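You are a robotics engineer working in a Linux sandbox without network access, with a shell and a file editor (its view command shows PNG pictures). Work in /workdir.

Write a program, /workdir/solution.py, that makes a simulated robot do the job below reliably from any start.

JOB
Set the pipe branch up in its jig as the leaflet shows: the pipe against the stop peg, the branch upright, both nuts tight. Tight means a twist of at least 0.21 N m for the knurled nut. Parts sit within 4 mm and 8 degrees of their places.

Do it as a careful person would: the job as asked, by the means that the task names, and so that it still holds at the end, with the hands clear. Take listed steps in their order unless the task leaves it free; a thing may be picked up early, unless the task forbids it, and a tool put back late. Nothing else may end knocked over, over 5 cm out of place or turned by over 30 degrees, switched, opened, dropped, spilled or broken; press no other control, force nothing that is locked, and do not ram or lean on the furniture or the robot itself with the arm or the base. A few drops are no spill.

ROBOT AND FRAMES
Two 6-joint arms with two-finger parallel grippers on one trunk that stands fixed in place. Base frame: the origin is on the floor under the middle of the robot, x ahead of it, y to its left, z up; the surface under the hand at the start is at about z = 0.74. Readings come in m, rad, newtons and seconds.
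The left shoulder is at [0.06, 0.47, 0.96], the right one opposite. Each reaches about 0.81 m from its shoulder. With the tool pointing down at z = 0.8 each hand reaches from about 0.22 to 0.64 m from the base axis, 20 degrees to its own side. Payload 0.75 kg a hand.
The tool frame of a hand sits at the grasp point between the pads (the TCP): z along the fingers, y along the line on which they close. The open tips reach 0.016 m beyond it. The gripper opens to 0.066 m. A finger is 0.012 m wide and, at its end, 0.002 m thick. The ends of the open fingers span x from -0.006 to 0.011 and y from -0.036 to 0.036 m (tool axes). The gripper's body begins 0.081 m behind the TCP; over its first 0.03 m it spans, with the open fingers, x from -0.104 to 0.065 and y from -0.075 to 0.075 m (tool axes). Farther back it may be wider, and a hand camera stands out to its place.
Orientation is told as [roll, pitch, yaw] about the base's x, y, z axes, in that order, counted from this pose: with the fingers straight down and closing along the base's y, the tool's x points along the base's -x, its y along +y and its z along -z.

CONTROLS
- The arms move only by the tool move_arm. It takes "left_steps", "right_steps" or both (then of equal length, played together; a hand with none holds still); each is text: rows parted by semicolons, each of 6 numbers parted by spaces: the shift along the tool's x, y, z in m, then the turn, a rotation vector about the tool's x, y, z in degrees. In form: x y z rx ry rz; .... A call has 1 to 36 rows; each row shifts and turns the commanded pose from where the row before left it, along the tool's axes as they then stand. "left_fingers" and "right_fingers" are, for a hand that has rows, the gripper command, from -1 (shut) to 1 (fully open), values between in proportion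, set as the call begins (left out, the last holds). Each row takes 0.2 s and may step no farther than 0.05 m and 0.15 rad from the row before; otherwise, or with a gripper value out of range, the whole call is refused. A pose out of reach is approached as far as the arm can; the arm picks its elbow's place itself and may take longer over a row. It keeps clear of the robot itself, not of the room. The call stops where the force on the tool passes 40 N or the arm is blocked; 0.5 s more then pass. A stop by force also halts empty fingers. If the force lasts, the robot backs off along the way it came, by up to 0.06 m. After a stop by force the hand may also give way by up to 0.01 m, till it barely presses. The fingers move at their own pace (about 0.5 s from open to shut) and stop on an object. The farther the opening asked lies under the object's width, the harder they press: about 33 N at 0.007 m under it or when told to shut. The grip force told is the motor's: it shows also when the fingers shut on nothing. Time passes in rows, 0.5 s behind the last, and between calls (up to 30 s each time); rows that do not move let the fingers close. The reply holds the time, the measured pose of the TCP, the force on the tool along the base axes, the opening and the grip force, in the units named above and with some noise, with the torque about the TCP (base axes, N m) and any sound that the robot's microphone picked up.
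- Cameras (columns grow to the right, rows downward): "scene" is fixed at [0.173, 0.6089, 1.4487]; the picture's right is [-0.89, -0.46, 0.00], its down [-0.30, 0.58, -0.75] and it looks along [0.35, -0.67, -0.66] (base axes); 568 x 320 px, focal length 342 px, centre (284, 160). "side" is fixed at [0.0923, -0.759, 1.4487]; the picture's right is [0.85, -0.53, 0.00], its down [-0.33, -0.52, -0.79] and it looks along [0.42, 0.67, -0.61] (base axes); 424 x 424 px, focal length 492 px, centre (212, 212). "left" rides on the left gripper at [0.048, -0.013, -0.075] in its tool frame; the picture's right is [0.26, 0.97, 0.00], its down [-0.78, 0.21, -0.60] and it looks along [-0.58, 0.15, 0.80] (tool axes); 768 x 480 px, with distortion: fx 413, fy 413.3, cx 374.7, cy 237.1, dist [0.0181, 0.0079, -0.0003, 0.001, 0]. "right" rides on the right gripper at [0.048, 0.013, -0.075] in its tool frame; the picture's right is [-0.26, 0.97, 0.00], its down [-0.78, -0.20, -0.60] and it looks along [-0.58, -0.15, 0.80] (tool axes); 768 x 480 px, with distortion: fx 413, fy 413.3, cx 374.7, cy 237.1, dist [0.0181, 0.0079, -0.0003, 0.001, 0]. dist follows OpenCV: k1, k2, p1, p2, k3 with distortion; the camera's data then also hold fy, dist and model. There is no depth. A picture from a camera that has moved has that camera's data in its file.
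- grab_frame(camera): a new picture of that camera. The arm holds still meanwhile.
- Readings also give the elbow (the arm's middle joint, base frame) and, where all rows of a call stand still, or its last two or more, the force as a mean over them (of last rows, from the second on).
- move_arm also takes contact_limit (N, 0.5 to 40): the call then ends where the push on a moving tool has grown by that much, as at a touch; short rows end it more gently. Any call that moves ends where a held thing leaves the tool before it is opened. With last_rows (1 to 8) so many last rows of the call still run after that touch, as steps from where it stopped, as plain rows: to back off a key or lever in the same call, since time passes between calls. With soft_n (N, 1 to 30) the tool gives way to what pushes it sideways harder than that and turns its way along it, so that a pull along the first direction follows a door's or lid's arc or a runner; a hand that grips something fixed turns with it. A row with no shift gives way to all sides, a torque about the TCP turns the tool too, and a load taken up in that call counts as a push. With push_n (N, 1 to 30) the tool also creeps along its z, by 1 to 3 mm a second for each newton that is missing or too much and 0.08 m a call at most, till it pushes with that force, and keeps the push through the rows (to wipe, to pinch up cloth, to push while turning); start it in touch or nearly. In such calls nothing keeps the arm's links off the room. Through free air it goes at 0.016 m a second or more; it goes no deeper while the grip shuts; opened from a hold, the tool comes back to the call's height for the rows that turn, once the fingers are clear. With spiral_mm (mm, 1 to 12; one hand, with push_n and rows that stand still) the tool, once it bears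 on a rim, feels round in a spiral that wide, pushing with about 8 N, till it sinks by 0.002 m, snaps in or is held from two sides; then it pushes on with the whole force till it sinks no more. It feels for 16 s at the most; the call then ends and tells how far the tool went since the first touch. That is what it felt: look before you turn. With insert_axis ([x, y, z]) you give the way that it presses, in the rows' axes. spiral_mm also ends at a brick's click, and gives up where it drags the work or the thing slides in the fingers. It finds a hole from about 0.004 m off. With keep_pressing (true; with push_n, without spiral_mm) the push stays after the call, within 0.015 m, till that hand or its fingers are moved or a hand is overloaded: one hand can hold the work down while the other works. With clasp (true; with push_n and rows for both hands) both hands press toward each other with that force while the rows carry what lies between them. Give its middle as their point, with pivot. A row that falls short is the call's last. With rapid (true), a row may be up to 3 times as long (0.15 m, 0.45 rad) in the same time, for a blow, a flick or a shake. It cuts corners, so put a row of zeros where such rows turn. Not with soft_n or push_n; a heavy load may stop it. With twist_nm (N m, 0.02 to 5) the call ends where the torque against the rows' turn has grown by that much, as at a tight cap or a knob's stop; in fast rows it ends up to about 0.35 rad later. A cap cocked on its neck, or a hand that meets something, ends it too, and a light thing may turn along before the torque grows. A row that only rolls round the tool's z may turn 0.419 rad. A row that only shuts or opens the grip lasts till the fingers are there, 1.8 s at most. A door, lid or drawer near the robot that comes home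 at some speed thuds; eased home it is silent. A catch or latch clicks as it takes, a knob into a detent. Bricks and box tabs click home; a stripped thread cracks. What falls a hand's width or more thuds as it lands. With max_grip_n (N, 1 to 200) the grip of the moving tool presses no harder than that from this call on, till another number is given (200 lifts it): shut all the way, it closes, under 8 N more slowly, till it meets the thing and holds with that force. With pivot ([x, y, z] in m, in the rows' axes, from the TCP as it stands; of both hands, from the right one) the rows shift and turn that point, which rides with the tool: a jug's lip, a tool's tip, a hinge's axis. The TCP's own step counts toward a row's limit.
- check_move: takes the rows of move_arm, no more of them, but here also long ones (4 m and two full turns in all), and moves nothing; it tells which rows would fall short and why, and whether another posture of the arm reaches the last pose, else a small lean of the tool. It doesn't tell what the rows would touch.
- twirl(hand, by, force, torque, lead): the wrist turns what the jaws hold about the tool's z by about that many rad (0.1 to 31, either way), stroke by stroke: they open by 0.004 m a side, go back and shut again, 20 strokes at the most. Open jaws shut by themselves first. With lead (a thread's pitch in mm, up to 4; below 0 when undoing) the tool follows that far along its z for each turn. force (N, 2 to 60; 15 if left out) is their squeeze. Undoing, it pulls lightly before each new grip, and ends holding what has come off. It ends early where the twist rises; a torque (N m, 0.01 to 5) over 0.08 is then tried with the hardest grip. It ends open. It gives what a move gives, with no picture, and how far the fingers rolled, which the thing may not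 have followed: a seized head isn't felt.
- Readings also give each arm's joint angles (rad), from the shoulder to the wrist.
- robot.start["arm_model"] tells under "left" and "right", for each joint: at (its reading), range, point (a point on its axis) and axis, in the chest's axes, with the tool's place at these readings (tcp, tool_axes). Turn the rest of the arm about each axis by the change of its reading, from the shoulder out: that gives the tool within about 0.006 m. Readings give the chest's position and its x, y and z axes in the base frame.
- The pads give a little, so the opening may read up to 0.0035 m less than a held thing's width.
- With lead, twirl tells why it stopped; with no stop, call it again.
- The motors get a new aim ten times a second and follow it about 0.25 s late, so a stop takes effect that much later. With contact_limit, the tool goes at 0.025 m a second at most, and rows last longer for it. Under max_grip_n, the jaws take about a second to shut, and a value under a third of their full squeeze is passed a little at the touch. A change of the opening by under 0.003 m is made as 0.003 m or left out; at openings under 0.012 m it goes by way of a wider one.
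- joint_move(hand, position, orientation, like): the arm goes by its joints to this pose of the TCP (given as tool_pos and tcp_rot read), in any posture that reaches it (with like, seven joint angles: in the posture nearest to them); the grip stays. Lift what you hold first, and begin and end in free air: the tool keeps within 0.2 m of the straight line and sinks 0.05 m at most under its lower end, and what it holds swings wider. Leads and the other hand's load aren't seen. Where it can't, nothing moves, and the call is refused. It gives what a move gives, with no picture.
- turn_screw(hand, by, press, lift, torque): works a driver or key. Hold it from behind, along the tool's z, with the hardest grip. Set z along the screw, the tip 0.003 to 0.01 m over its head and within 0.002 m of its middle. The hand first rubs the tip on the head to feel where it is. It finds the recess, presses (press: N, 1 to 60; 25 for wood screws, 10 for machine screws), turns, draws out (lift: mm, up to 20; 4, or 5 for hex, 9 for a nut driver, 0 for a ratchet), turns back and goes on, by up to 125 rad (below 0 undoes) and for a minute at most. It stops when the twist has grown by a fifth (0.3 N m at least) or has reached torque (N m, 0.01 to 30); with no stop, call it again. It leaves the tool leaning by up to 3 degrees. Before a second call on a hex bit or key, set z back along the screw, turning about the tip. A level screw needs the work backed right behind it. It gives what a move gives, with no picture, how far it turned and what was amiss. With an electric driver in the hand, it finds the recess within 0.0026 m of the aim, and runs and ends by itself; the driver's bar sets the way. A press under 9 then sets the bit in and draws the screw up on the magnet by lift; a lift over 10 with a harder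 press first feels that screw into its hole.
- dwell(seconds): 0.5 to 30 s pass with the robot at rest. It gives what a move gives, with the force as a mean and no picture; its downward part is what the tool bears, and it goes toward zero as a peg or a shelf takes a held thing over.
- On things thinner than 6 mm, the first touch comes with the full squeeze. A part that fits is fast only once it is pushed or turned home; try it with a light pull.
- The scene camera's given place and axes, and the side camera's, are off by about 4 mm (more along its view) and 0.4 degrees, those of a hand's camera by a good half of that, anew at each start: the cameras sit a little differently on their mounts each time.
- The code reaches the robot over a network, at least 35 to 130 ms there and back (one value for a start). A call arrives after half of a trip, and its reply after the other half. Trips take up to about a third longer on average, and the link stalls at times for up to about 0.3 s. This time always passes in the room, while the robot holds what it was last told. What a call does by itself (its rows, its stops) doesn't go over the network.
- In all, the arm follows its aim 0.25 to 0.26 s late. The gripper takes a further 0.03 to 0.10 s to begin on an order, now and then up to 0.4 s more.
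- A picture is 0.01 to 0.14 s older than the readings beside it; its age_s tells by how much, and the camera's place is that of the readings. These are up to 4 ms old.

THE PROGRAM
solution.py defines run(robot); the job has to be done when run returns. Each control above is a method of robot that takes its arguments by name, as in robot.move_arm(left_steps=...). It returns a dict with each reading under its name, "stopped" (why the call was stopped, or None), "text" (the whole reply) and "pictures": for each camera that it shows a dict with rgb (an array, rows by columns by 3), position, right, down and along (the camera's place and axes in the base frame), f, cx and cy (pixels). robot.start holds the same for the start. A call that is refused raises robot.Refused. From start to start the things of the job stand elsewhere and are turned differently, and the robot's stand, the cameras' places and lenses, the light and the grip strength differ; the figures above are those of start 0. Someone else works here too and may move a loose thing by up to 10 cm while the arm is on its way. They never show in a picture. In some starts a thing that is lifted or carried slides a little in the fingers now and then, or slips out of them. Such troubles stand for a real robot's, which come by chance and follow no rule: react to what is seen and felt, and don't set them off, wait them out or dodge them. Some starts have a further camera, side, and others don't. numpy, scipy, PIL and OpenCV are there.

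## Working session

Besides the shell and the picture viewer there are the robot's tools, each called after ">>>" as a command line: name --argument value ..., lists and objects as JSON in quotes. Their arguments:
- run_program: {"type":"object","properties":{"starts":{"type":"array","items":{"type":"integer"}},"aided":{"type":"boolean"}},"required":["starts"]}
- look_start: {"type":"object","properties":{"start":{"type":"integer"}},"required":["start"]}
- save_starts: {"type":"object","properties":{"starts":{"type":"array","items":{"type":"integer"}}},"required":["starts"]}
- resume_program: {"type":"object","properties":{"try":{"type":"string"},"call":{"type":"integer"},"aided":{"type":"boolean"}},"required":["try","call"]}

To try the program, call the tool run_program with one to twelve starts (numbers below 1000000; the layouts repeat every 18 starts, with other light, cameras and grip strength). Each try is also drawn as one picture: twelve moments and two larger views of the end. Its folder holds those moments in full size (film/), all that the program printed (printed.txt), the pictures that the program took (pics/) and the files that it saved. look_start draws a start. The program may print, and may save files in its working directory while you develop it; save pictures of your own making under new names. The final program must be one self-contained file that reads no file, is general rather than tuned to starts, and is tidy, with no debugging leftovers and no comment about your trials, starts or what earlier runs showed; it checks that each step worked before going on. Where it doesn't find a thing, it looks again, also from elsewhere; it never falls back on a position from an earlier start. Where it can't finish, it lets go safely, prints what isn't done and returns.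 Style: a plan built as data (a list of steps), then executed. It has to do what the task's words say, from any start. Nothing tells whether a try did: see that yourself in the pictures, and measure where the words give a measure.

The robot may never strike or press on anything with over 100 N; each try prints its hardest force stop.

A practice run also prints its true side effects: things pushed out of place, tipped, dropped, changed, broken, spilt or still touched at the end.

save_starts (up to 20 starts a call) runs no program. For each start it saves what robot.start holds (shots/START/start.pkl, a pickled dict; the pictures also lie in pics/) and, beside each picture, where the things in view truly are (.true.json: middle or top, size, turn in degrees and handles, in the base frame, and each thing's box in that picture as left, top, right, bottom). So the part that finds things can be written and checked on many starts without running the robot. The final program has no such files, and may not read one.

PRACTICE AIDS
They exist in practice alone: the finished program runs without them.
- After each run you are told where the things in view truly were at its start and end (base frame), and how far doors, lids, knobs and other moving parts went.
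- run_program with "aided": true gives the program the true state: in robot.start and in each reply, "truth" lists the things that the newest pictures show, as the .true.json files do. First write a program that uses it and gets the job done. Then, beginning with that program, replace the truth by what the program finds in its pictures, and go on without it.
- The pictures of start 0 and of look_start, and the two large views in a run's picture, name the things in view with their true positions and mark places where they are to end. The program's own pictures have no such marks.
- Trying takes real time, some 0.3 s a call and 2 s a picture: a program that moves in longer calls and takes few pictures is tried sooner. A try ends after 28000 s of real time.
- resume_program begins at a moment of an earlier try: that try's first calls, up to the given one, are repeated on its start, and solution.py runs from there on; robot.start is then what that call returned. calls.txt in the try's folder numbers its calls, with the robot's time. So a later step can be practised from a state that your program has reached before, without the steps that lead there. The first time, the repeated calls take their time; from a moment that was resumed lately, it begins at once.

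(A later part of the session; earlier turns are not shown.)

View /workdir/runs/028_start2/film.png

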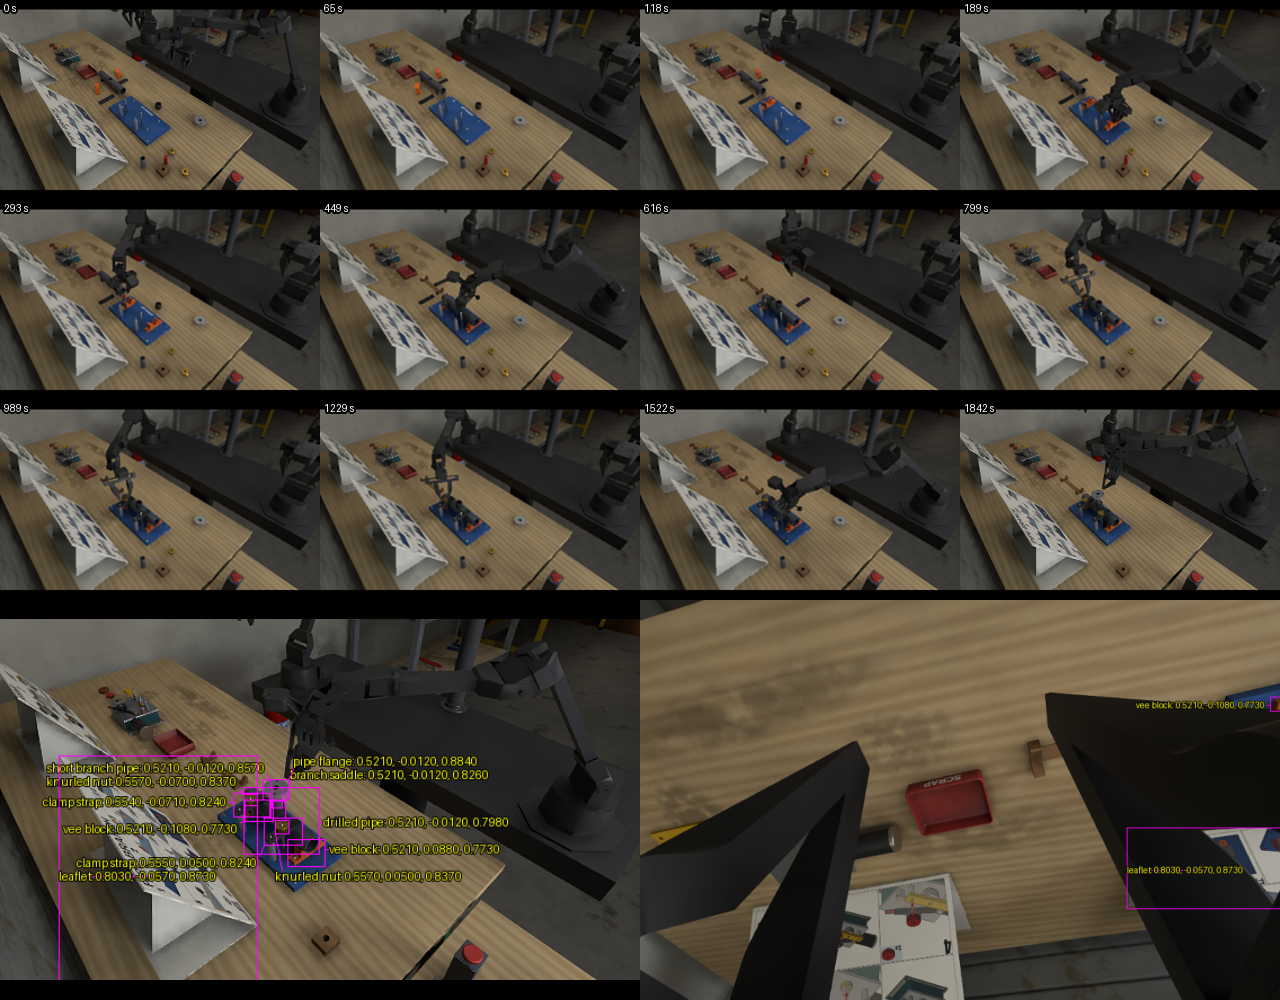

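```bash
cd /workdir; ls; wc -l src/*; ls runs | tail -20
```

```text
dev
pics
runs
shots
solution.py
src
start0
v
  101 src/00_head.py
  181 src/10_shapes.py
   48 src/18_hand.py
  142 src/20_things.py
   64 src/25_belief.py
  199 src/30_vision.py
  289 src/40_arm.py
   87 src/45_view.py
  174 src/50_search.py
  115 src/60_plan.py
  256 src/70_bench.py
  354 src/80_work.py
   50 src/90_run.py
 2060 total
024_start2
024_start8
025_start0
025_start2
025_start4
025_start8
026_start0
026_start2
026_start4
027_start0
027_start13
027_start2
027_start8
028_start0
028_start12
028_start15
028_start2
028_start4
028_start7
028_start8
```

```bash
cd /workdir; cat src/00_head.py src/80_work.py
```

```text
"""Set the pipe branch up in its jig.

Lengths are in metres (drawings in millimetres), angles in radians, poses are
4 x 4 matrices in the base frame unless a name says otherwise.
"""
from contextlib import suppress
from dataclasses import dataclass
from functools import cached_property
from itertools import product, takewhile

import cv2
import numpy as np
from scipy.spatial import ConvexHull
from scipy.spatial.transform import Rotation

MM = 0.001
DEG = np.pi / 180
UP = np.array([0.0, 0.0, 1.0])


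# ---------------------------------------------------------------- poses

def pose(rot=None, pos=(0, 0, 0)):
    out = np.eye(4)
    if rot is not None:
        out[:3, :3] = rot
    out[:3, 3] = pos
    return out


def shift(x=0.0, y=0.0, z=0.0):
    return pose(pos=(x, y, z))


def turn(vector):
    return pose(cv2.Rodrigues(np.asarray(vector, float))[0])


def rot_x(angle):
    return turn((angle, 0, 0))


def rot_y(angle):
    return turn((0, angle, 0))


def rot_z(angle):
    return turn((0, 0, angle))


def about(point, angle):
    """A turn about the upright through a point."""
    return shift(*point) @ rot_z(angle) @ shift(*-point)


def inverse(a):
    return pose(a[:3, :3].T, -a[:3, :3].T @ a[:3, 3])


def carry(a, points):
    return np.asarray(points, float) @ a[:3, :3].T + a[:3, 3]


def nudge(step):
    """The pose of a small step: three shifts, then a rotation vector."""
    return shift(*step[:3]) @ turn(step[3:])


def step_of(a):
    return np.r_[a[:3, 3], Rotation.from_matrix(a[:3, :3]).as_rotvec()]


def adjoint(a):
    """Takes a small step in the frame a to the same motion in a's parent frame."""
    out = np.zeros((6, 6))
    out[:3, :3] = out[3:, 3:] = a[:3, :3]
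    out[:3, 3:] = np.cross(a[:3, 3], a[:3, :3].T).T
    return out


def some(points, count):
    """At most so many of the points, always the same ones."""
    return np.random.default_rng(0).permutation(points)[:count]


def unit(v):
    return v / np.maximum(np.linalg.norm(v, axis=-1, keepdims=True), 1e-12)


def wrap(angle, period=2 * np.pi):
    return (angle + period / 2) % period - period / 2


def lean(a):
    """How far the z axis of a pose leans from the vertical."""
    return np.arccos(np.clip(a[2, 2], -1, 1))


def heading(a):
    return np.arctan2(a[1, 0] - a[0, 1], a[0, 0] + a[1, 1])



# ---------------------------------------------------------------- handling parts

# The spiral along which the hand's command feels for a hole.
FEELING = np.array([(k > 0) * (1.4 + 0.14 * k) * MM * carry(rot_z(k * 55 * DEG), (1, 0, 0)) for k in range(24)])
PITCH = 1.25 * MM
STALLS = 6          # so often a nut has to withstand ...
TIGHT = 0.26        # N m beyond the arm's own friction


@dataclass
class Step:
    """One part of the leaflet: its place on the jig, and how it goes there."""
    name: str
    kind: Kind
    place: np.ndarray
    entry: float = 0        # from how far above its landing it is guided, in mm
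    on: str = None          # the loose part that guides it
    landing: tuple = (0, 0, 0)      # where it is set down, in mm from its place
    finish: str = None      # what is done with it there before the hand lets go
    sweep: int = 0          # see Halt


class Fitter(Bench):
    """Takes parts from the table to their places."""

    def __init__(self, robot, plan):
        super().__init__(robot)
        self.steps = {step.name: step for step in plan}
        self.parts = {step.name: Part(step.kind, self.belief) for step in plan}

    def seat(self, step):
        """A step's place, moved with the mouth of the part that guides it."""
        if not step.on or self.parts[step.on] not in self.fitted:
            return step.place
        mouth = step.place[:3, 3] + step.entry * MM * UP
        moved = carry(self.parts[step.on].at @ inverse(self.steps[step.on].place), mouth * UP)
        return shift(*(moved - mouth) * [1, 1, 0]) @ step.place

    # planning

    def resting_places(self, step, around):
        """Halts at which a part can be put down to take it by another grip or with the other hand."""
        kind, ground = step.kind, around.plus(self.jig)
        if kind is PIPE:
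            return [Halt(at_mm(*step.landing) @ step.place @ roll, self.jig, around, 0.03) for roll in ROLLS[1:]]
        spots = table_grid(FRONT, 0.02).reshape(-1, 2)
        free = cv2.distanceTransform((ground.heights < 4 * MM).astype(np.uint8), cv2.DIST_L2, 5) * CELL
        room = np.minimum(free[Ground.cells(spots)], 0.09)
        middle = carry(self.base.value, (0.36, 0, 0))[:2]
        halts = []
        for wanted in (middle, middle + (-0.04, -0.12), middle + (-0.04, 0.12)):
            spot = spots[(np.linalg.norm(spots - wanted, axis=1) - 3 * room).argmin()]
            for number, rest in enumerate(kind.rests):
                centred = shift(*-carry(rest, kind.shape.middle)[:2]) @ rest
                turned = 1 if kind.round and lean(rest) % np.pi < 0.1 else 12
                for at in shift(*spot) @ turns(turned) @ centred:
                    if ground.depth(carry(at, kind.shape.skin), 15 * MM) < 2 * MM:
                        halts.append(Halt(at, self.jig, around, cost=0.5 + 2 * (number > 0)))
        return halts

    def surroundings(self, part, views):
        near = Ground.of_views(views, self.bodies() + [part.body], top=0.06)
        sunk = min(carry(part.at, part.kind.shape.skin)[:, 2].min(), 0)
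        return Halt(shift(z=-sunk) @ part.at, self.jig, self.clutter.without(part.body).plus(near))

    def choose(self, part, step, start, shunned, direct=True):
        """The next transfer on a part's way to its place."""
        end = Halt(self.seat(step), self.jig, self.clutter.without(part.body),
                   (step.entry + step.landing[2]) * MM + 0.035, step.sweep)
        transfer = first_transfer(self.arms, part.kind, start, end, (), shunned, direct)
        if transfer is None or transfer.cost > TRANSFER + 2:
            between = self.resting_places(step, start.seen)
            transfer = first_transfer(self.arms, part.kind, start, end, between, shunned, direct)
        return transfer

    def hemmed_in(self, step):
        """Whether a step's part stands where the parts that go in before it would bar the way to it."""
        earlier = list(takewhile(lambda other: other is not step, self.steps.values()))
        built = self.jig.plus(Ground.of_bodies([(other.kind.shape, other.place) for other in earlier]))
        for lead in self.leads(step.kind, self.overview, self.work_area, step.kind.rests[:1])[:1]:
            seen = self.clutter.without((step.kind.shape, lead))
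            now, later = (min(Halt(lead, jig, seen).grip_costs(arm, step.kind).min() for arm in self.arms)
                          for jig in (self.jig, built))
            return later > now + 3
        return False

    # picking up

    def glance(self, arm, part):
        """Looks once more at a part that the hand is nearing."""
        self.belief.fade(part.guess, 1, lying_doubt(part.kind, part.at, 0.2))
        if not self.look(arm, part)[0].good:
            raise Trouble(f"the {part.kind.name} is no longer where it was")

    def swivel(self, part, start):
        """Pushes one end of a long part that no grip suits, so that it points more at the nearer shoulder."""
        arm = min(self.arms, key=lambda a: np.linalg.norm(a.outwards(part.at[:3, 3])))
        cost, hand, way = best_push(arm, part.kind, start)
        if part.kind not in (STRAP, VEE) or np.isinf(cost):
            raise Trouble(f"no hand can take the {part.kind.name} to its place")
        self.travel(arm, shift(z=0.035) @ hand @ shift(z=-0.02), 0.03)
        self.glance(arm, part)
        hand = shift(*(part.at - start.at)[:2, 3]) @ hand
        arm.set_fingers(0)
        arm.hover(hand, 8 * MM)
        arm.creep(hand, TIP[:3, 3], 1.5 * MM)
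        arm.glide(way @ hand, pace=0.003)
        arm.glide(shift(z=0.01) @ arm.hand @ shift(z=-0.04))
        self.clutter = self.clutter.without(part.body)

    def pick(self, part, transfer):
        arm, grip = transfer.arm, transfer.grip
        self.travel(arm, part.at @ grip @ shift(z=-STAND_OFF), opening_for(transfer.width))
        self.glance(arm, part)
        arm.glide(part.at @ grip @ shift(z=-0.03))
        self.glance(arm, part)
        hand = part.at @ grip
        arm.hover(hand, 6 * MM)
        arm.creep(hand, PINCH[:3, 3], 1.1 * MM)
        slip = step_of(inverse(arm.hand @ PINCH) @ hand @ PINCH) * [1, 0, 1, 0, 1, 0]
        arm.width = transfer.width
        arm.set_fingers(0)
        if not arm.gripping:
            raise Trouble(f"the fingers did not close on the {part.kind.name}")
        self.clutter = self.clutter.without(part.body)
        held = PINCH @ nudge(slip) @ inverse(grip @ PINCH)
        unsure = doubt([1.2, 0.4, 1.2], [1.5, 2.5, 1.5], inverse(held) @ PINCH)
        self.belief.reset(part.guess, held, unsure)
        part.holder, arm.load = arm, part
        arm.glide(shift(z=transfer.start.rise) @ arm.hand, pace=0.01)
        self.check_load(arm)

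    def sees_load(self, arm, *others):
        """Learns anew how the part sits in the fingers, where it may have slid, and where other parts are."""
        part = arm.load
        pinch = inverse(part.guess.value) @ PINCH
        for other in others:
            self.belief.fade(other.guess, 1, doubt([1, 1, 0.2], 1.5))
        self.belief.fade(part.guess, 1, doubt([0.5, 0.1, 0.5], [0.3, 1, 0.3], pinch))
        if self.look(arm, *others, part)[-1].support > 0.42:
            return True
        self.belief.fade(part.guess, 1, doubt([4, 0.3, 4], [2, 10, 2], pinch))
        return self.look(arm, part)[0].good

    def check_load(self, arm, *others):
        if not (arm.gripping and self.sees_load(arm, *others)):
            raise Trouble(f"the {arm.load.kind.name} is not to be seen in the fingers")

    # putting down

    def engaged(self, arm, goal, entry):
        """The pose of the hand at which its load has just begun to engage on its way to a goal."""
        return shift(z=entry - MM) @ goal @ inverse(arm.load.guess.value)

    def bring(self, arm, goal, entry, base=()):
        """Brings the load to just above where it begins to engage; goal() is the pose at which it is to end."""
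        self.travel(arm, shift(z=0.035) @ self.engaged(arm, goal(), entry))
        self.check_load(arm, *base)
        arm.hover(self.engaged(arm, goal(), entry), 12 * MM)
        self.check_load(arm, *base)
        arm.creep(self.engaged(arm, goal(), entry), arm.load.guess.value[:3, 3], (0.6 if entry else 1.2) * MM, 3.5 * MM)

    def sink(self, arm, goal, entry, feel=True):
        """Lowers the load till it bears; where it hangs above its goal, feels round for the way in."""
        foot = arm.load.guess.value[:3, 3]
        shifts, felt, stirs = 5, 0, 0
        for _ in range(80):
            height = (arm.load.at - goal)[2, 3]
            aside, _, turns = arm.miss(self.engaged(arm, goal, entry), foot)
            guided, bearing = height < entry - 2.5 * MM, arm.force[2] > LIGHT
            if not arm.gripping or height < -6 * MM or (bearing and height < 2 * MM):
                return
            if guided and felt:
                arm.push(foot, -FEELING[felt])
                felt = 0
            elif guided and arm.force[2] < (FIRM if feel else 1.5 * LIGHT):
                arm.push(foot, -np.clip(height, 2 * MM, 4 * MM) * UP, ALL_JOINTS)
            elif guided and stirs < (4 if feel else 2):
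                stirs += 1
                arm.stir(foot, (1 + stirs) * MM)
            elif not guided and not bearing:
                arm.inch(0.7 * turns * (not felt and aside > 0.7 * MM) + arm.dip(2 * MM))
            elif guided or not feel or felt == len(FEELING) - 1:
                return
            elif shifts and not felt and aside > 0.5 * MM:
                shifts -= 1
                arm.inch(turns)
            else:
                felt += 1
                arm.push(foot, FEELING[felt] - FEELING[felt - 1])

    def ease(self, arm):
        """Takes the push off what the hand bears on."""
        if arm.lag[2] < 2 * MM:
            arm.inch(arm.dip(arm.lag[2] - 4 * MM))

    def unload(self, arm):
        part = arm.load
        if part:
            self.belief.reset(part.guess, part.at, doubt(1.2, 2))
            part.holder = arm.load = None

    def let_go(self, arm):
        """Opens the fingers as far as there is room, and backs off."""
        self.ease(arm)
        self.unload(arm)
        ground, opening = self.jig.plus(self.clutter), opening_for(arm.width)
        wider = min(opening + 12 * MM, WIDEST)
        if ground.depth(carry(arm.hand, finger_points(wider)), 3 * MM) < -MM:
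            opening = wider
        arm.set_fingers(max(opening, min(arm.opening + 10 * MM, WIDEST)))
        arm.glide(arm.hand @ shift(z=-0.03), pace=0.006)
        arm.glide(shift(z=0.01) @ arm.hand @ shift(z=-0.03))

    def set_down(self, arm, goal):
        part = arm.load
        self.bring(arm, lambda: goal, 0)
        self.sink(arm, goal, 0, feel=False)
        self.let_go(arm)
        if goal[2, 3] < PIPE_AXIS * MM / 2:
            self.clutter = self.clutter.plus(Ground.of_bodies([part.body]))

    def insert(self, part, step, transfer):
        arm, entry = transfer.arm, step.entry * MM
        twin = inverse(transfer.end.at) @ transfer.goal
        base = [self.parts[step.on]] if step.on else []

        def goal():
            return at_mm(*step.landing) @ self.seat(step) @ twin

        for _ in range(5 if base else 3):
            self.bring(arm, goal, entry, base)
            self.sink(arm, goal(), entry, feel=entry > 0 and not base)
            self.sees_load(arm)
            height = (part.at - goal())[2, 3]
            if height < max(3 * MM, 0.45 * entry):
                break
            arm.glide(shift(z=entry + 0.02 - height) @ arm.hand, pace=0.004)
        else:
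            raise Trouble(f"the {step.name} does not go into its place")
        if step.finish:
            getattr(self, step.finish)(part, step, transfer)
        self.let_go(arm)

    # finishing touches

    def slide(self, part, step, transfer):
        """Slides the load from its landing towards its place till it stops there."""
        way, stalled = -unit(np.array(step.landing, float)), 0
        for _ in range(20):
            before = part.at[:3, 3]
            transfer.arm.push(PINCH[:3, 3], 1.2 * MM * way)
            stalled = stalled + 1 if (part.at[:3, 3] - before) @ way < 0.3 * MM else 0
            ahead = (step.place - part.at)[:3, 3] @ way
            if ahead < -0.3 * MM or (stalled >= 3 and ahead < 0.5 * MM):
                return

    def plumb(self, part, step, transfer):
        """Moves the load, and with it the loose parts under it, into the line of its place."""
        self.ease(transfer.arm)
        for _ in range(6):
            aside = (step.place - part.at)[:3, 3] * [1, 1, 0]
            if np.linalg.norm(aside) < 0.9 * MM:
                return
            transfer.arm.push(part.guess.value[:3, 3], 0.7 * unit(aside) * min(np.linalg.norm(aside), 2 * MM))

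    def screw(self, part, step, transfer):
        """Turns a nut down its stud, stroke by stroke, till fresh grips can no longer turn it."""
        arm, axis = transfer.arm, step.place[:3, 3]
        stroke = -2 * np.pi * step.sweep / len(part.kind.twins)
        height, angle, stalls = part.at[2, 3] - axis[2], 0.0, 0
        self.ease(arm)
        self.unload(arm)
        for count in range(70):
            hand = shift(z=height) @ transfer.goal @ transfer.grip
            arm.check(arm.circle(hand, axis, angle, 0, opening_for(transfer.width)))
            if count % 4 == 0 or angle > 0.9 * stroke:
                self.belief.reset(part.guess, shift(z=height) @ step.place, doubt([0.3, 0.3, 1.5], [1, 1, 0]))
                if self.look(arm, part)[0].good:
                    height = part.at[2, 3] - axis[2]
            if stalls == STALLS:
                return
            arm.creep(hand, PINCH[:3, 3], 2.5 * MM)
            seated = height < 1.3 * MM
            stopped = arm.circle(shift(z=-1.5 * MM) @ hand, axis, 0, stroke / (2 if stalls else 1), 0,
                                 0.005 if seated else 0.015, twist_nm=TIGHT)
            angle = heading(arm.hand @ inverse(hand))
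            height += PITCH * angle / (2 * np.pi)
            if not arm.gripping:
                break
            stalls += bool(seated and stopped and "torque" in stopped)
        raise Trouble(f"the {step.name} does not screw down")

    # one step of the leaflet

    def in_place(self, part, step, share=1.0):
        distance, angle = part.kind.misfit(part.at, step.place)
        return distance < share * 3.2 * MM and angle < share * 6.5 * DEG

    def sits(self, part, step):
        """Looks whether a part is in its place, from two more sides where that is not plain."""
        if self.look(self.active, part)[0].good and self.in_place(part, step, 0.7):
            return True
        views = self.study(self.seat(step)[:3, 3], 0.24)
        return any(self.identify(part, views, at) for at in (self.seat(step), part.at)) and self.in_place(part, step)

    def free_hand(self, origin):
        """Frees the working hand after trouble; what it still holds goes back to where it was picked up."""
        arm = self.active
        with suppress(Trouble):
            arm.set_fingers(None)
        for _ in range(2):
            with suppress(Trouble):
                if arm.load and arm.gripping:
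                    arm.glide(shift(z=0.03) @ arm.hand, pace=0.006)
                    return self.set_down(arm, origin)
        with suppress(Trouble):
            if arm.load and arm.gripping:
                self.sink(arm, shift(z=origin[2, 3] - arm.load.at[2, 3]) @ arm.load.at, 0.1, feel=False)
        with suppress(Trouble):
            self.let_go(arm)

    def do(self, step, early=False):
        """Puts a step's part in its place, or, early, only where it can be had later."""
        part, shunned, trouble = self.parts[step.name], [], None
        for _ in range(14):
            origin = None
            try:
                start = self.surroundings(part, self.find(part))
                transfer = self.choose(part, step, start, shunned, not early)
                if transfer is None:
                    self.swivel(part, start)
                    continue
                origin = part.at
                self.pick(part, transfer)
                if not transfer.final:
                    self.set_down(transfer.arm, transfer.goal)
                    if early:
                        return
                    continue
                self.insert(part, step, transfer)
                origin = None
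                if self.sits(part, step):
                    self.fitted.append(part)
                    self.jig = Ground.of_bodies(self.bodies())
                    return
            except Trouble as error:
                trouble = error
                if origin is not None:
                    shunned.append(origin @ transfer.grip)
                    self.free_hand(origin)
        raise GiveUp(trouble or f"the {step.name} does not stay in its place")
```

```bash
cd /workdir; cat src/40_arm.py src/90_run.py
```

```text
# ---------------------------------------------------------------- the arms

UPPER_ARM, ELBOW_BEND, FOREARM, HAND = 0.30585, 11.227 * DEG, 0.3, 0.1998
SHOULDER = np.array([0.06, 0.47, 0.96])
TOOL_DOWN = pose(np.diag([-1.0, 1.0, -1.0]))
JOINTS_LOW = np.array([-0.9, -1.2, 0.52, -2.6, 0.17, -2.97])
JOINTS_HIGH = np.array([1.9, 1.19, 2.75, 2.6, 2.1, 2.97])
OFFSET_SPREAD = np.array([1.0, 0.6, 0.6, 2.5, 1.3, 4.5]) * DEG
SLACK = doubt(0.6, 0.15, at_mm(z=-100))
# Forces on the tool that the joints' friction alone does not explain: a light push, a firm one, and a block.
LIGHT, FIRM, BLOCKED = 5.5, 16, np.array([24, 24, 12])
# Near full stretch a small move of the elbow needs the shoulder to turn back through its wide band of friction.
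ALL_JOINTS, BUT_ELBOW = [0, 1, 2, 3, 4, 5], [0, 1, 3, 4, 5]


class Trouble(Exception):
    """Something did not go as planned."""


def leads(q):
    """How far each joint's command leads it while it turns down, and up, against friction and gravity."""
    reach = UPPER_ARM * np.sin(q[1] + ELBOW_BEND) + FOREARM * np.sin(q[1] + q[2]) + 0.1 * np.sin(q[1] + q[2] + q[4])
    return np.array([[-3, -1 - 93 * reach, -14.5, -3.5, -5, -3.5], [3, 18 - 45 * reach, 0.5, 4, 4, 4.5]]) * 1e-3


class Arm:
    """One arm. Its joints are told as they read, its poses as they truly are in the world."""

    def __init__(self, robot, name, belief, base):
        self.robot, self.name, self.belief, self.base = robot, name, belief, base
        self.sign = 1 if name == "right" else -1
        self.shoulder = SHOULDER * [1, -self.sign, 1]
        self.offsets = belief.add(np.zeros(6), np.diag(OFFSET_SPREAD ** 2))
        self.slack = belief.add(np.eye(4), SLACK)
        self.joints = None
        self.read(robot.start)
        self.command, self.aim = self.joints, self.told      # what it was last told, in its joints and as a pose
        self.told_mount = inverse(self.told) @ Picture(robot.start["pictures"][name]).told
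        self.mount = belief.add(self.told_mount, doubt([2, 2, 3.5], 0.25))
        self.wood = None            # the colour of the table in its camera
        self.calibrated = False
        self.load = None            # the part that the fingers hold, ...
        self.width = WIDEST         # ... and its width between them

    # kinematics

    def frames(self, q):
        """The frames of the six joints and of the tool, in the base frame."""
        s = self.sign
        waist = shift(*self.shoulder) @ rot_z(s * q[0])
        elbow = waist @ rot_y(q[1] + ELBOW_BEND) @ shift(z=UPPER_ARM) @ rot_y(q[2] - ELBOW_BEND - np.pi / 2)
        wrist = elbow @ shift(FOREARM) @ rot_x(s * q[3])
        tool = wrist @ rot_y(q[4]) @ rot_x(s * q[5]) @ shift(HAND) @ rot_y(np.pi / 2)
        return waist, elbow, wrist, tool

    def forward(self, q):
        return self.frames(q)[-1]

    def jacobian(self, q):
        """The step of the tool, in its own frame, for a small turn of each joint."""
        waist, elbow, wrist, tool = self.frames(q)
        axes = ((waist, 5, self.sign), (waist, 4, 1), (elbow, 4, 1), (wrist, 3, self.sign), (wrist, 4, 1),
                (tool, 5, self.sign))
        return np.array([sign * adjoint(inverse(tool) @ frame)[:, k] for frame, k, sign in axes]).T

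    def backward(self, tools):
        """The joints that put the tool at these poses in the base frame; NaN out of reach."""
        rot = tools[..., :3, :3]
        x, y, z = np.moveaxis(tools[..., :3, 3] - HAND * rot[..., 2] - self.shoulder, -1, 0)
        cosine = (x * x + y * y + z * z - UPPER_ARM ** 2 - FOREARM ** 2) / (2 * UPPER_ARM * FOREARM)
        bend = np.arccos(np.where(abs(cosine) <= 1, cosine, np.nan))
        waist = np.arctan2(y, x)
        upper = np.arctan2(np.hypot(x, y), z) - np.arctan2(FOREARM * np.sin(bend), UPPER_ARM + FOREARM * cosine)
        slope = upper + bend
        along = np.stack([np.sin(slope) * np.cos(waist), np.sin(slope) * np.sin(waist), np.cos(slope)], -1)
        aside = np.stack([-np.sin(waist), np.cos(waist), 0 * waist], -1)
        n = np.stack([along, aside, np.cross(along, aside)], -2) @ rot
        return np.stack([self.sign * waist, upper - ELBOW_BEND, bend + ELBOW_BEND,
                         self.sign * np.arctan2(n[..., 1, 2], -n[..., 2, 2]), np.arccos(np.clip(n[..., 0, 2], -1, 1)),
                         self.sign * np.arctan2(n[..., 0, 1], -n[..., 0, 0])], -1)

    def joints_for(self, hands):
        return self.backward(inverse(self.base.value) @ hands @ inverse(self.slack.value)) - self.offsets.value

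    def hand_at(self, joints):
        return self.base.value @ self.forward(joints + self.offsets.value) @ self.slack.value

    @property
    def hand(self):
        return self.hand_at(self.joints)

    def outwards(self, point):
        """The level way from the shoulder to a point of the world."""
        return (point - carry(self.base.value, self.shoulder)) * [1, 1, 0]

    def room(self, hands):
        """How far the joints stay inside their working range at these poses; below zero outside."""
        q = self.joints_for(hands)
        return np.nan_to_num(np.minimum(q - JOINTS_LOW, JOINTS_HIGH - q).min(-1), nan=-1)

    # readings

    def read(self, reply):
        key = self.name + "_"
        rot = Rotation.from_euler("xyz", reply[key + "tcp_rot"]).as_matrix()
        self.told = pose(rot, reply[key + "tool_pos"]) @ TOOL_DOWN
        self.opening = reply[key + "gripper_width"]
        self.force = np.array(reply[key + "force"])
        self.moment = np.array(reply[key + "moment"])
        self.arrive(np.delete(reply[key + "joint angles"], 2))

    @property
    def gripping(self):
        return -5 * MM < self.opening - self.width < 3 * MM

    def arrive(self, joints):
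        """Takes on a new posture, in which less is known of the arm's slack."""
        if self.joints is not None:
            kept = np.exp(-np.sqrt(np.abs(joints - self.joints).max() / 0.3))
            self.slack.value = nudge(kept * step_of(self.slack.value))
            self.belief.fade(self.slack, kept, (1 - kept ** 2) * SLACK)
        self.joints = joints

    # motion

    def send(self, path, fingers=None, **options):
        """Commands a path of joints, a row for each; returns why it was stopped, if it was."""
        if fingers is not None:
            options[self.name + "_fingers"] = float(np.clip(2 * fingers / WIDEST - 1, -1, 1))
        for first in range(0, len(path), 36):
            rows, aim = [], self.aim
            for command in path[first:first + 36]:
                step = step_of(inverse(aim) @ self.forward(command))
                row = np.r_[step[:3].round(4), (step[3:] / DEG).round(2)]
                aim = aim @ nudge(row * [1, 1, 1, DEG, DEG, DEG])
                rows.append(" ".join(f"{value:.4f}" for value in row))
            reply = self.robot.move_arm(**{self.name + "_steps": "; ".join(rows)}, **options)
            stopped = self.accept(reply, command, aim)
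            if stopped:
                self.settle()
                return stopped
        return None

    def order(self, command):
        """Commands a nearby posture outright, free of the small errors that rows add up."""
        aim = self.forward(command)
        angles = Rotation.from_matrix((aim @ TOOL_DOWN)[:3, :3]).as_euler("xyz")
        reply = self.robot.joint_move(hand=self.name, position=aim[:3, 3].tolist(), orientation=angles.tolist(),
                                      like=np.insert(command, 2, 0).tolist())
        return self.accept(reply, command, aim)

    def accept(self, reply, command, aim):
        self.read(reply)
        stopped = reply["stopped"] or ("out of reach" if "out of reach" in reply["text"] else None)
        self.command, self.aim = (self.joints, self.told) if stopped else (command, aim)
        return stopped

    def settle(self):
        """Gives the arm a known command that keeps it where it is."""
        with suppress(self.robot.Refused):
            self.order(self.joints + leads(self.joints).mean(0))

    def check(self, stopped):
        if stopped:
            raise Trouble(f"the {self.name} arm was stopped: {stopped}")

    def move(self, path, **options):
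        self.check(self.send(path, **options))

    def set_fingers(self, opening):
        self.move([self.command] * 4, fingers=opening)

    @property
    def lag(self):
        """From the tool to where it is commanded to be."""
        return (self.aim - self.told)[:3, 3]

    # long moves

    def commands_for(self, path):
        """The commands that lead the joints along a path."""
        if np.isnan(path).any():
            raise Trouble("the way is out of reach")
        commands = [self.command]
        lead, moved = self.command - self.joints, np.zeros(6)
        for before, joints in zip([self.joints, *path], path):
            moved = np.clip(moved + joints - before, -0.005, 0.005)
            down, up = leads(joints)
            lead = np.where(moved > 0.003, up, np.where(moved < -0.003, down, np.clip(lead, down, up)))
            commands.append(joints + lead)
        return np.array(commands)

    def rows_for(self, a, b, pace):
        step = step_of(inverse(self.forward(a)) @ self.forward(b))
        return max(np.linalg.norm(step[:3]) / pace, np.linalg.norm(step[3:]) / min(0.13, 6 * pace + 0.02),
                   np.abs(b - a).max() / 0.2)

    def paced(self, path, pace):
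        """Rows for a path of the joints that start and stop softly, at a pace in metres a row."""
        commands = self.commands_for(path)
        length = np.r_[0, np.cumsum([self.rows_for(a, b, pace) + 1e-6 for a, b in zip(commands, commands[1:])])]
        count = int(length[-1] + 2.7)
        steps = np.minimum(np.minimum(np.arange(1, count + 1), np.arange(count, 0, -1) - 0.3) / 2, 1)
        marks = np.cumsum(steps) / steps.sum() * length[-1]
        return np.array([np.interp(marks, length, column) for column in commands.T]).T

    def path_through(self, stops):
        """Straight in the joints from each posture to the next."""
        return np.vstack([np.linspace(a, b, int(np.abs(b - a).max() / 0.04) + 5)[1:]
                          for a, b in zip([self.joints, *stops], stops)])

    def swing(self, stops, **options):
        self.move(self.paced(self.path_through(stops), 0.035), **options)

    def glide(self, goal, pace=0.015):
        """Takes the hand straight to a pose."""
        start = self.hand
        step = step_of(inverse(start) @ goal)
        count = int(max(np.linalg.norm(step[:3]) / 0.004, np.linalg.norm(step[3:]) / 0.03)) + 1
        hands = np.array([start @ nudge(step * (k + 1) / count) for k in range(count)])
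        self.move(self.paced(self.joints_for(hands), pace))

    def circle(self, hand, axis, first, last, fingers, pace=0.015, **options):
        """Sets the fingers, then takes a pose of the hand round an upright axis from one angle to another."""
        angles = np.linspace(first, last, int(abs(last - first) / 0.04) + 2)[1:]
        path = self.paced(self.joints_for(np.array([about(axis, angle) @ hand for angle in angles])), pace)
        return self.send(np.vstack([self.command, self.command, path]), fingers, **options)

    def hover(self, goal, height):
        """Takes the hand to so high above a nearby pose that the shoulder alone can bring it down there."""
        joints = self.joints_for(goal) - self.dip(height)
        try:
            stopped = self.order(self.commands_for([joints])[-1])
        except self.robot.Refused:
            stopped = self.send(self.paced([joints], 0.01))
        self.check(stopped)

    # small moves, of a point key that is given in the hand's frame

    def slope(self, key):
        """How the point shifts and the hand turns in the world for a small turn of each joint."""
        return adjoint(pose(self.hand[:3, :3]) @ shift(*-key)) @ self.jacobian(self.joints + self.offsets.value)

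    def turns_for(self, key, way, twist=np.zeros(3), joints=BUT_ELBOW):
        """The turns of some joints that shift the point that way, and twist the hand as far as they can."""
        weights, turns = np.repeat([1, 0.03], 3), np.zeros(6)
        turns[joints] = np.linalg.lstsq(weights[:, None] * self.slope(key)[:, joints], weights * np.r_[way, twist])[0]
        return turns

    def dip(self, depth):
        """The turn of the shoulder that lowers the hand so far."""
        return np.eye(6)[1] * depth / np.hypot(*(self.told[:3, 3] - self.shoulder)[:2])

    def miss(self, goal, key, twisting=False):
        """How far the hand is aside of a pose and above it, and the turns that would leave only a dip to it."""
        hand = self.hand
        turns = self.turns_for(key, carry(goal, key) - carry(hand, key), step_of(goal @ inverse(hand))[3:] * twisting)
        height, turns[1] = turns[1] / self.dip(1)[1], 0
        return np.linalg.norm(self.slope(key)[:2] @ turns), height, turns

    def inch(self, turns):
        """Turns the joints' command slowly."""
        step = self.jacobian(self.joints) @ turns
        count = int(max(np.linalg.norm(step[:3]) / (1.2 * MM), np.linalg.norm(step[3:]) / 0.006)) + 1
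        self.move(np.linspace(self.command, self.command + turns, count + 1)[1:])

    def push(self, key, way, joints=BUT_ELBOW):
        self.inch(self.turns_for(key, way, joints=joints))

    def stir(self, key, radius):
        """Takes the command once round a level circle, and back to its middle."""
        angles = np.linspace(0, 2.5 * np.pi, 21)[1:]
        reach = radius * np.minimum(np.minimum(np.arange(1, 21), np.arange(19, -1, -1)) / 3, 1)
        self.move([self.command + self.turns_for(key, carry(rot_z(a), (r, 0, 0))) for r, a in zip(reach, angles)])

    def creep(self, goal, key, within, above=0.0):
        """Lines the hand up over a pose and lowers it till it is so far above, in small steps."""
        for count in range(16):
            aside, height, turns = self.miss(goal, key, count < 2)
            height -= above
            if aside < within and height < within + 0.3 * above + 0.4 * MM:
                return
            if (np.r_[np.abs(self.force[:2]), self.force[2]] > BLOCKED).any():
                raise Trouble(f"something is in the way of the {self.name} hand")
            on_line = aside < 2 * within + 0.25 * height
            depth = np.clip(0.7 * height + 0.3 * MM, 0, 6 * MM) * on_line
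            self.inch(0.85 * turns * (aside > 0.7 * within) + self.dip(depth))


# ---------------------------------------------------------------- the leaflet

STRAP_TOP = HEEL_TOP + 10.2
THREAD = 7.8        # how far above the strap a nut meets its thread
SADDLE_FOOT = PIPE_AXIS - SADDLE_AXIS
BRANCH_FOOT = SADDLE_FOOT + 18


def strap(name, y):
    return Step(name, STRAP, at_mm(STUD_X - 2.5, y, HEEL_TOP + 0.4), STUD_TOP - HEEL_TOP)


def nut(name, y):
    return Step(name, NUT, at_mm(STUD_X, y, STRAP_TOP), STUD_TOP - STRAP_TOP - THREAD, landing=(0, 0, THREAD),
                finish="screw", sweep=5)


PLAN = [
    Step("right vee block", VEE, at_mm(0, -DOWEL_Y, PLATE_TOP), 15),
    Step("left vee block", VEE, at_mm(0, DOWEL_Y, PLATE_TOP), 15),
    Step("stop peg", PEG, at_mm(0, PEG_Y, PLATE_TOP - 14), 14),
    Step("pipe", PIPE, at_mm(0, -0.5, PIPE_AXIS) @ rot_z(90 * DEG), landing=(0, 5, 0), finish="slide"),
    Step("saddle", SADDLE, at_mm(0, -0.5, SADDLE_FOOT) @ rot_z(90 * DEG)),
    strap("right strap", -STUD_Y),
    strap("left strap", STUD_Y),
    nut("right nut", -STUD_Y),
    nut("left nut", STUD_Y),
    Step("branch pipe", BRANCH, at_mm(0, -0.5, BRANCH_FOOT), 12.6, on="saddle", finish="plumb"),
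    Step("flange", FLANGE, at_mm(0, -0.5, BRANCH_FOOT + 48), 12, on="branch pipe", finish="plumb"),
]


def begin(fitter):
    for arm in fitter.arms:
        arm.settle()
        fitter.park(arm)
    if not any(fitter.survey(aside * DEG) for aside in (0, 35, -35)):
        raise GiveUp("the jig is not in sight")
    for step in PLAN:
        if fitter.hemmed_in(step):
            fitter.do(step, early=True)


def run(robot):
    fitter = Fitter(robot, PLAN)
    begin(fitter)
    for step in PLAN:
        fitter.do(step)
```

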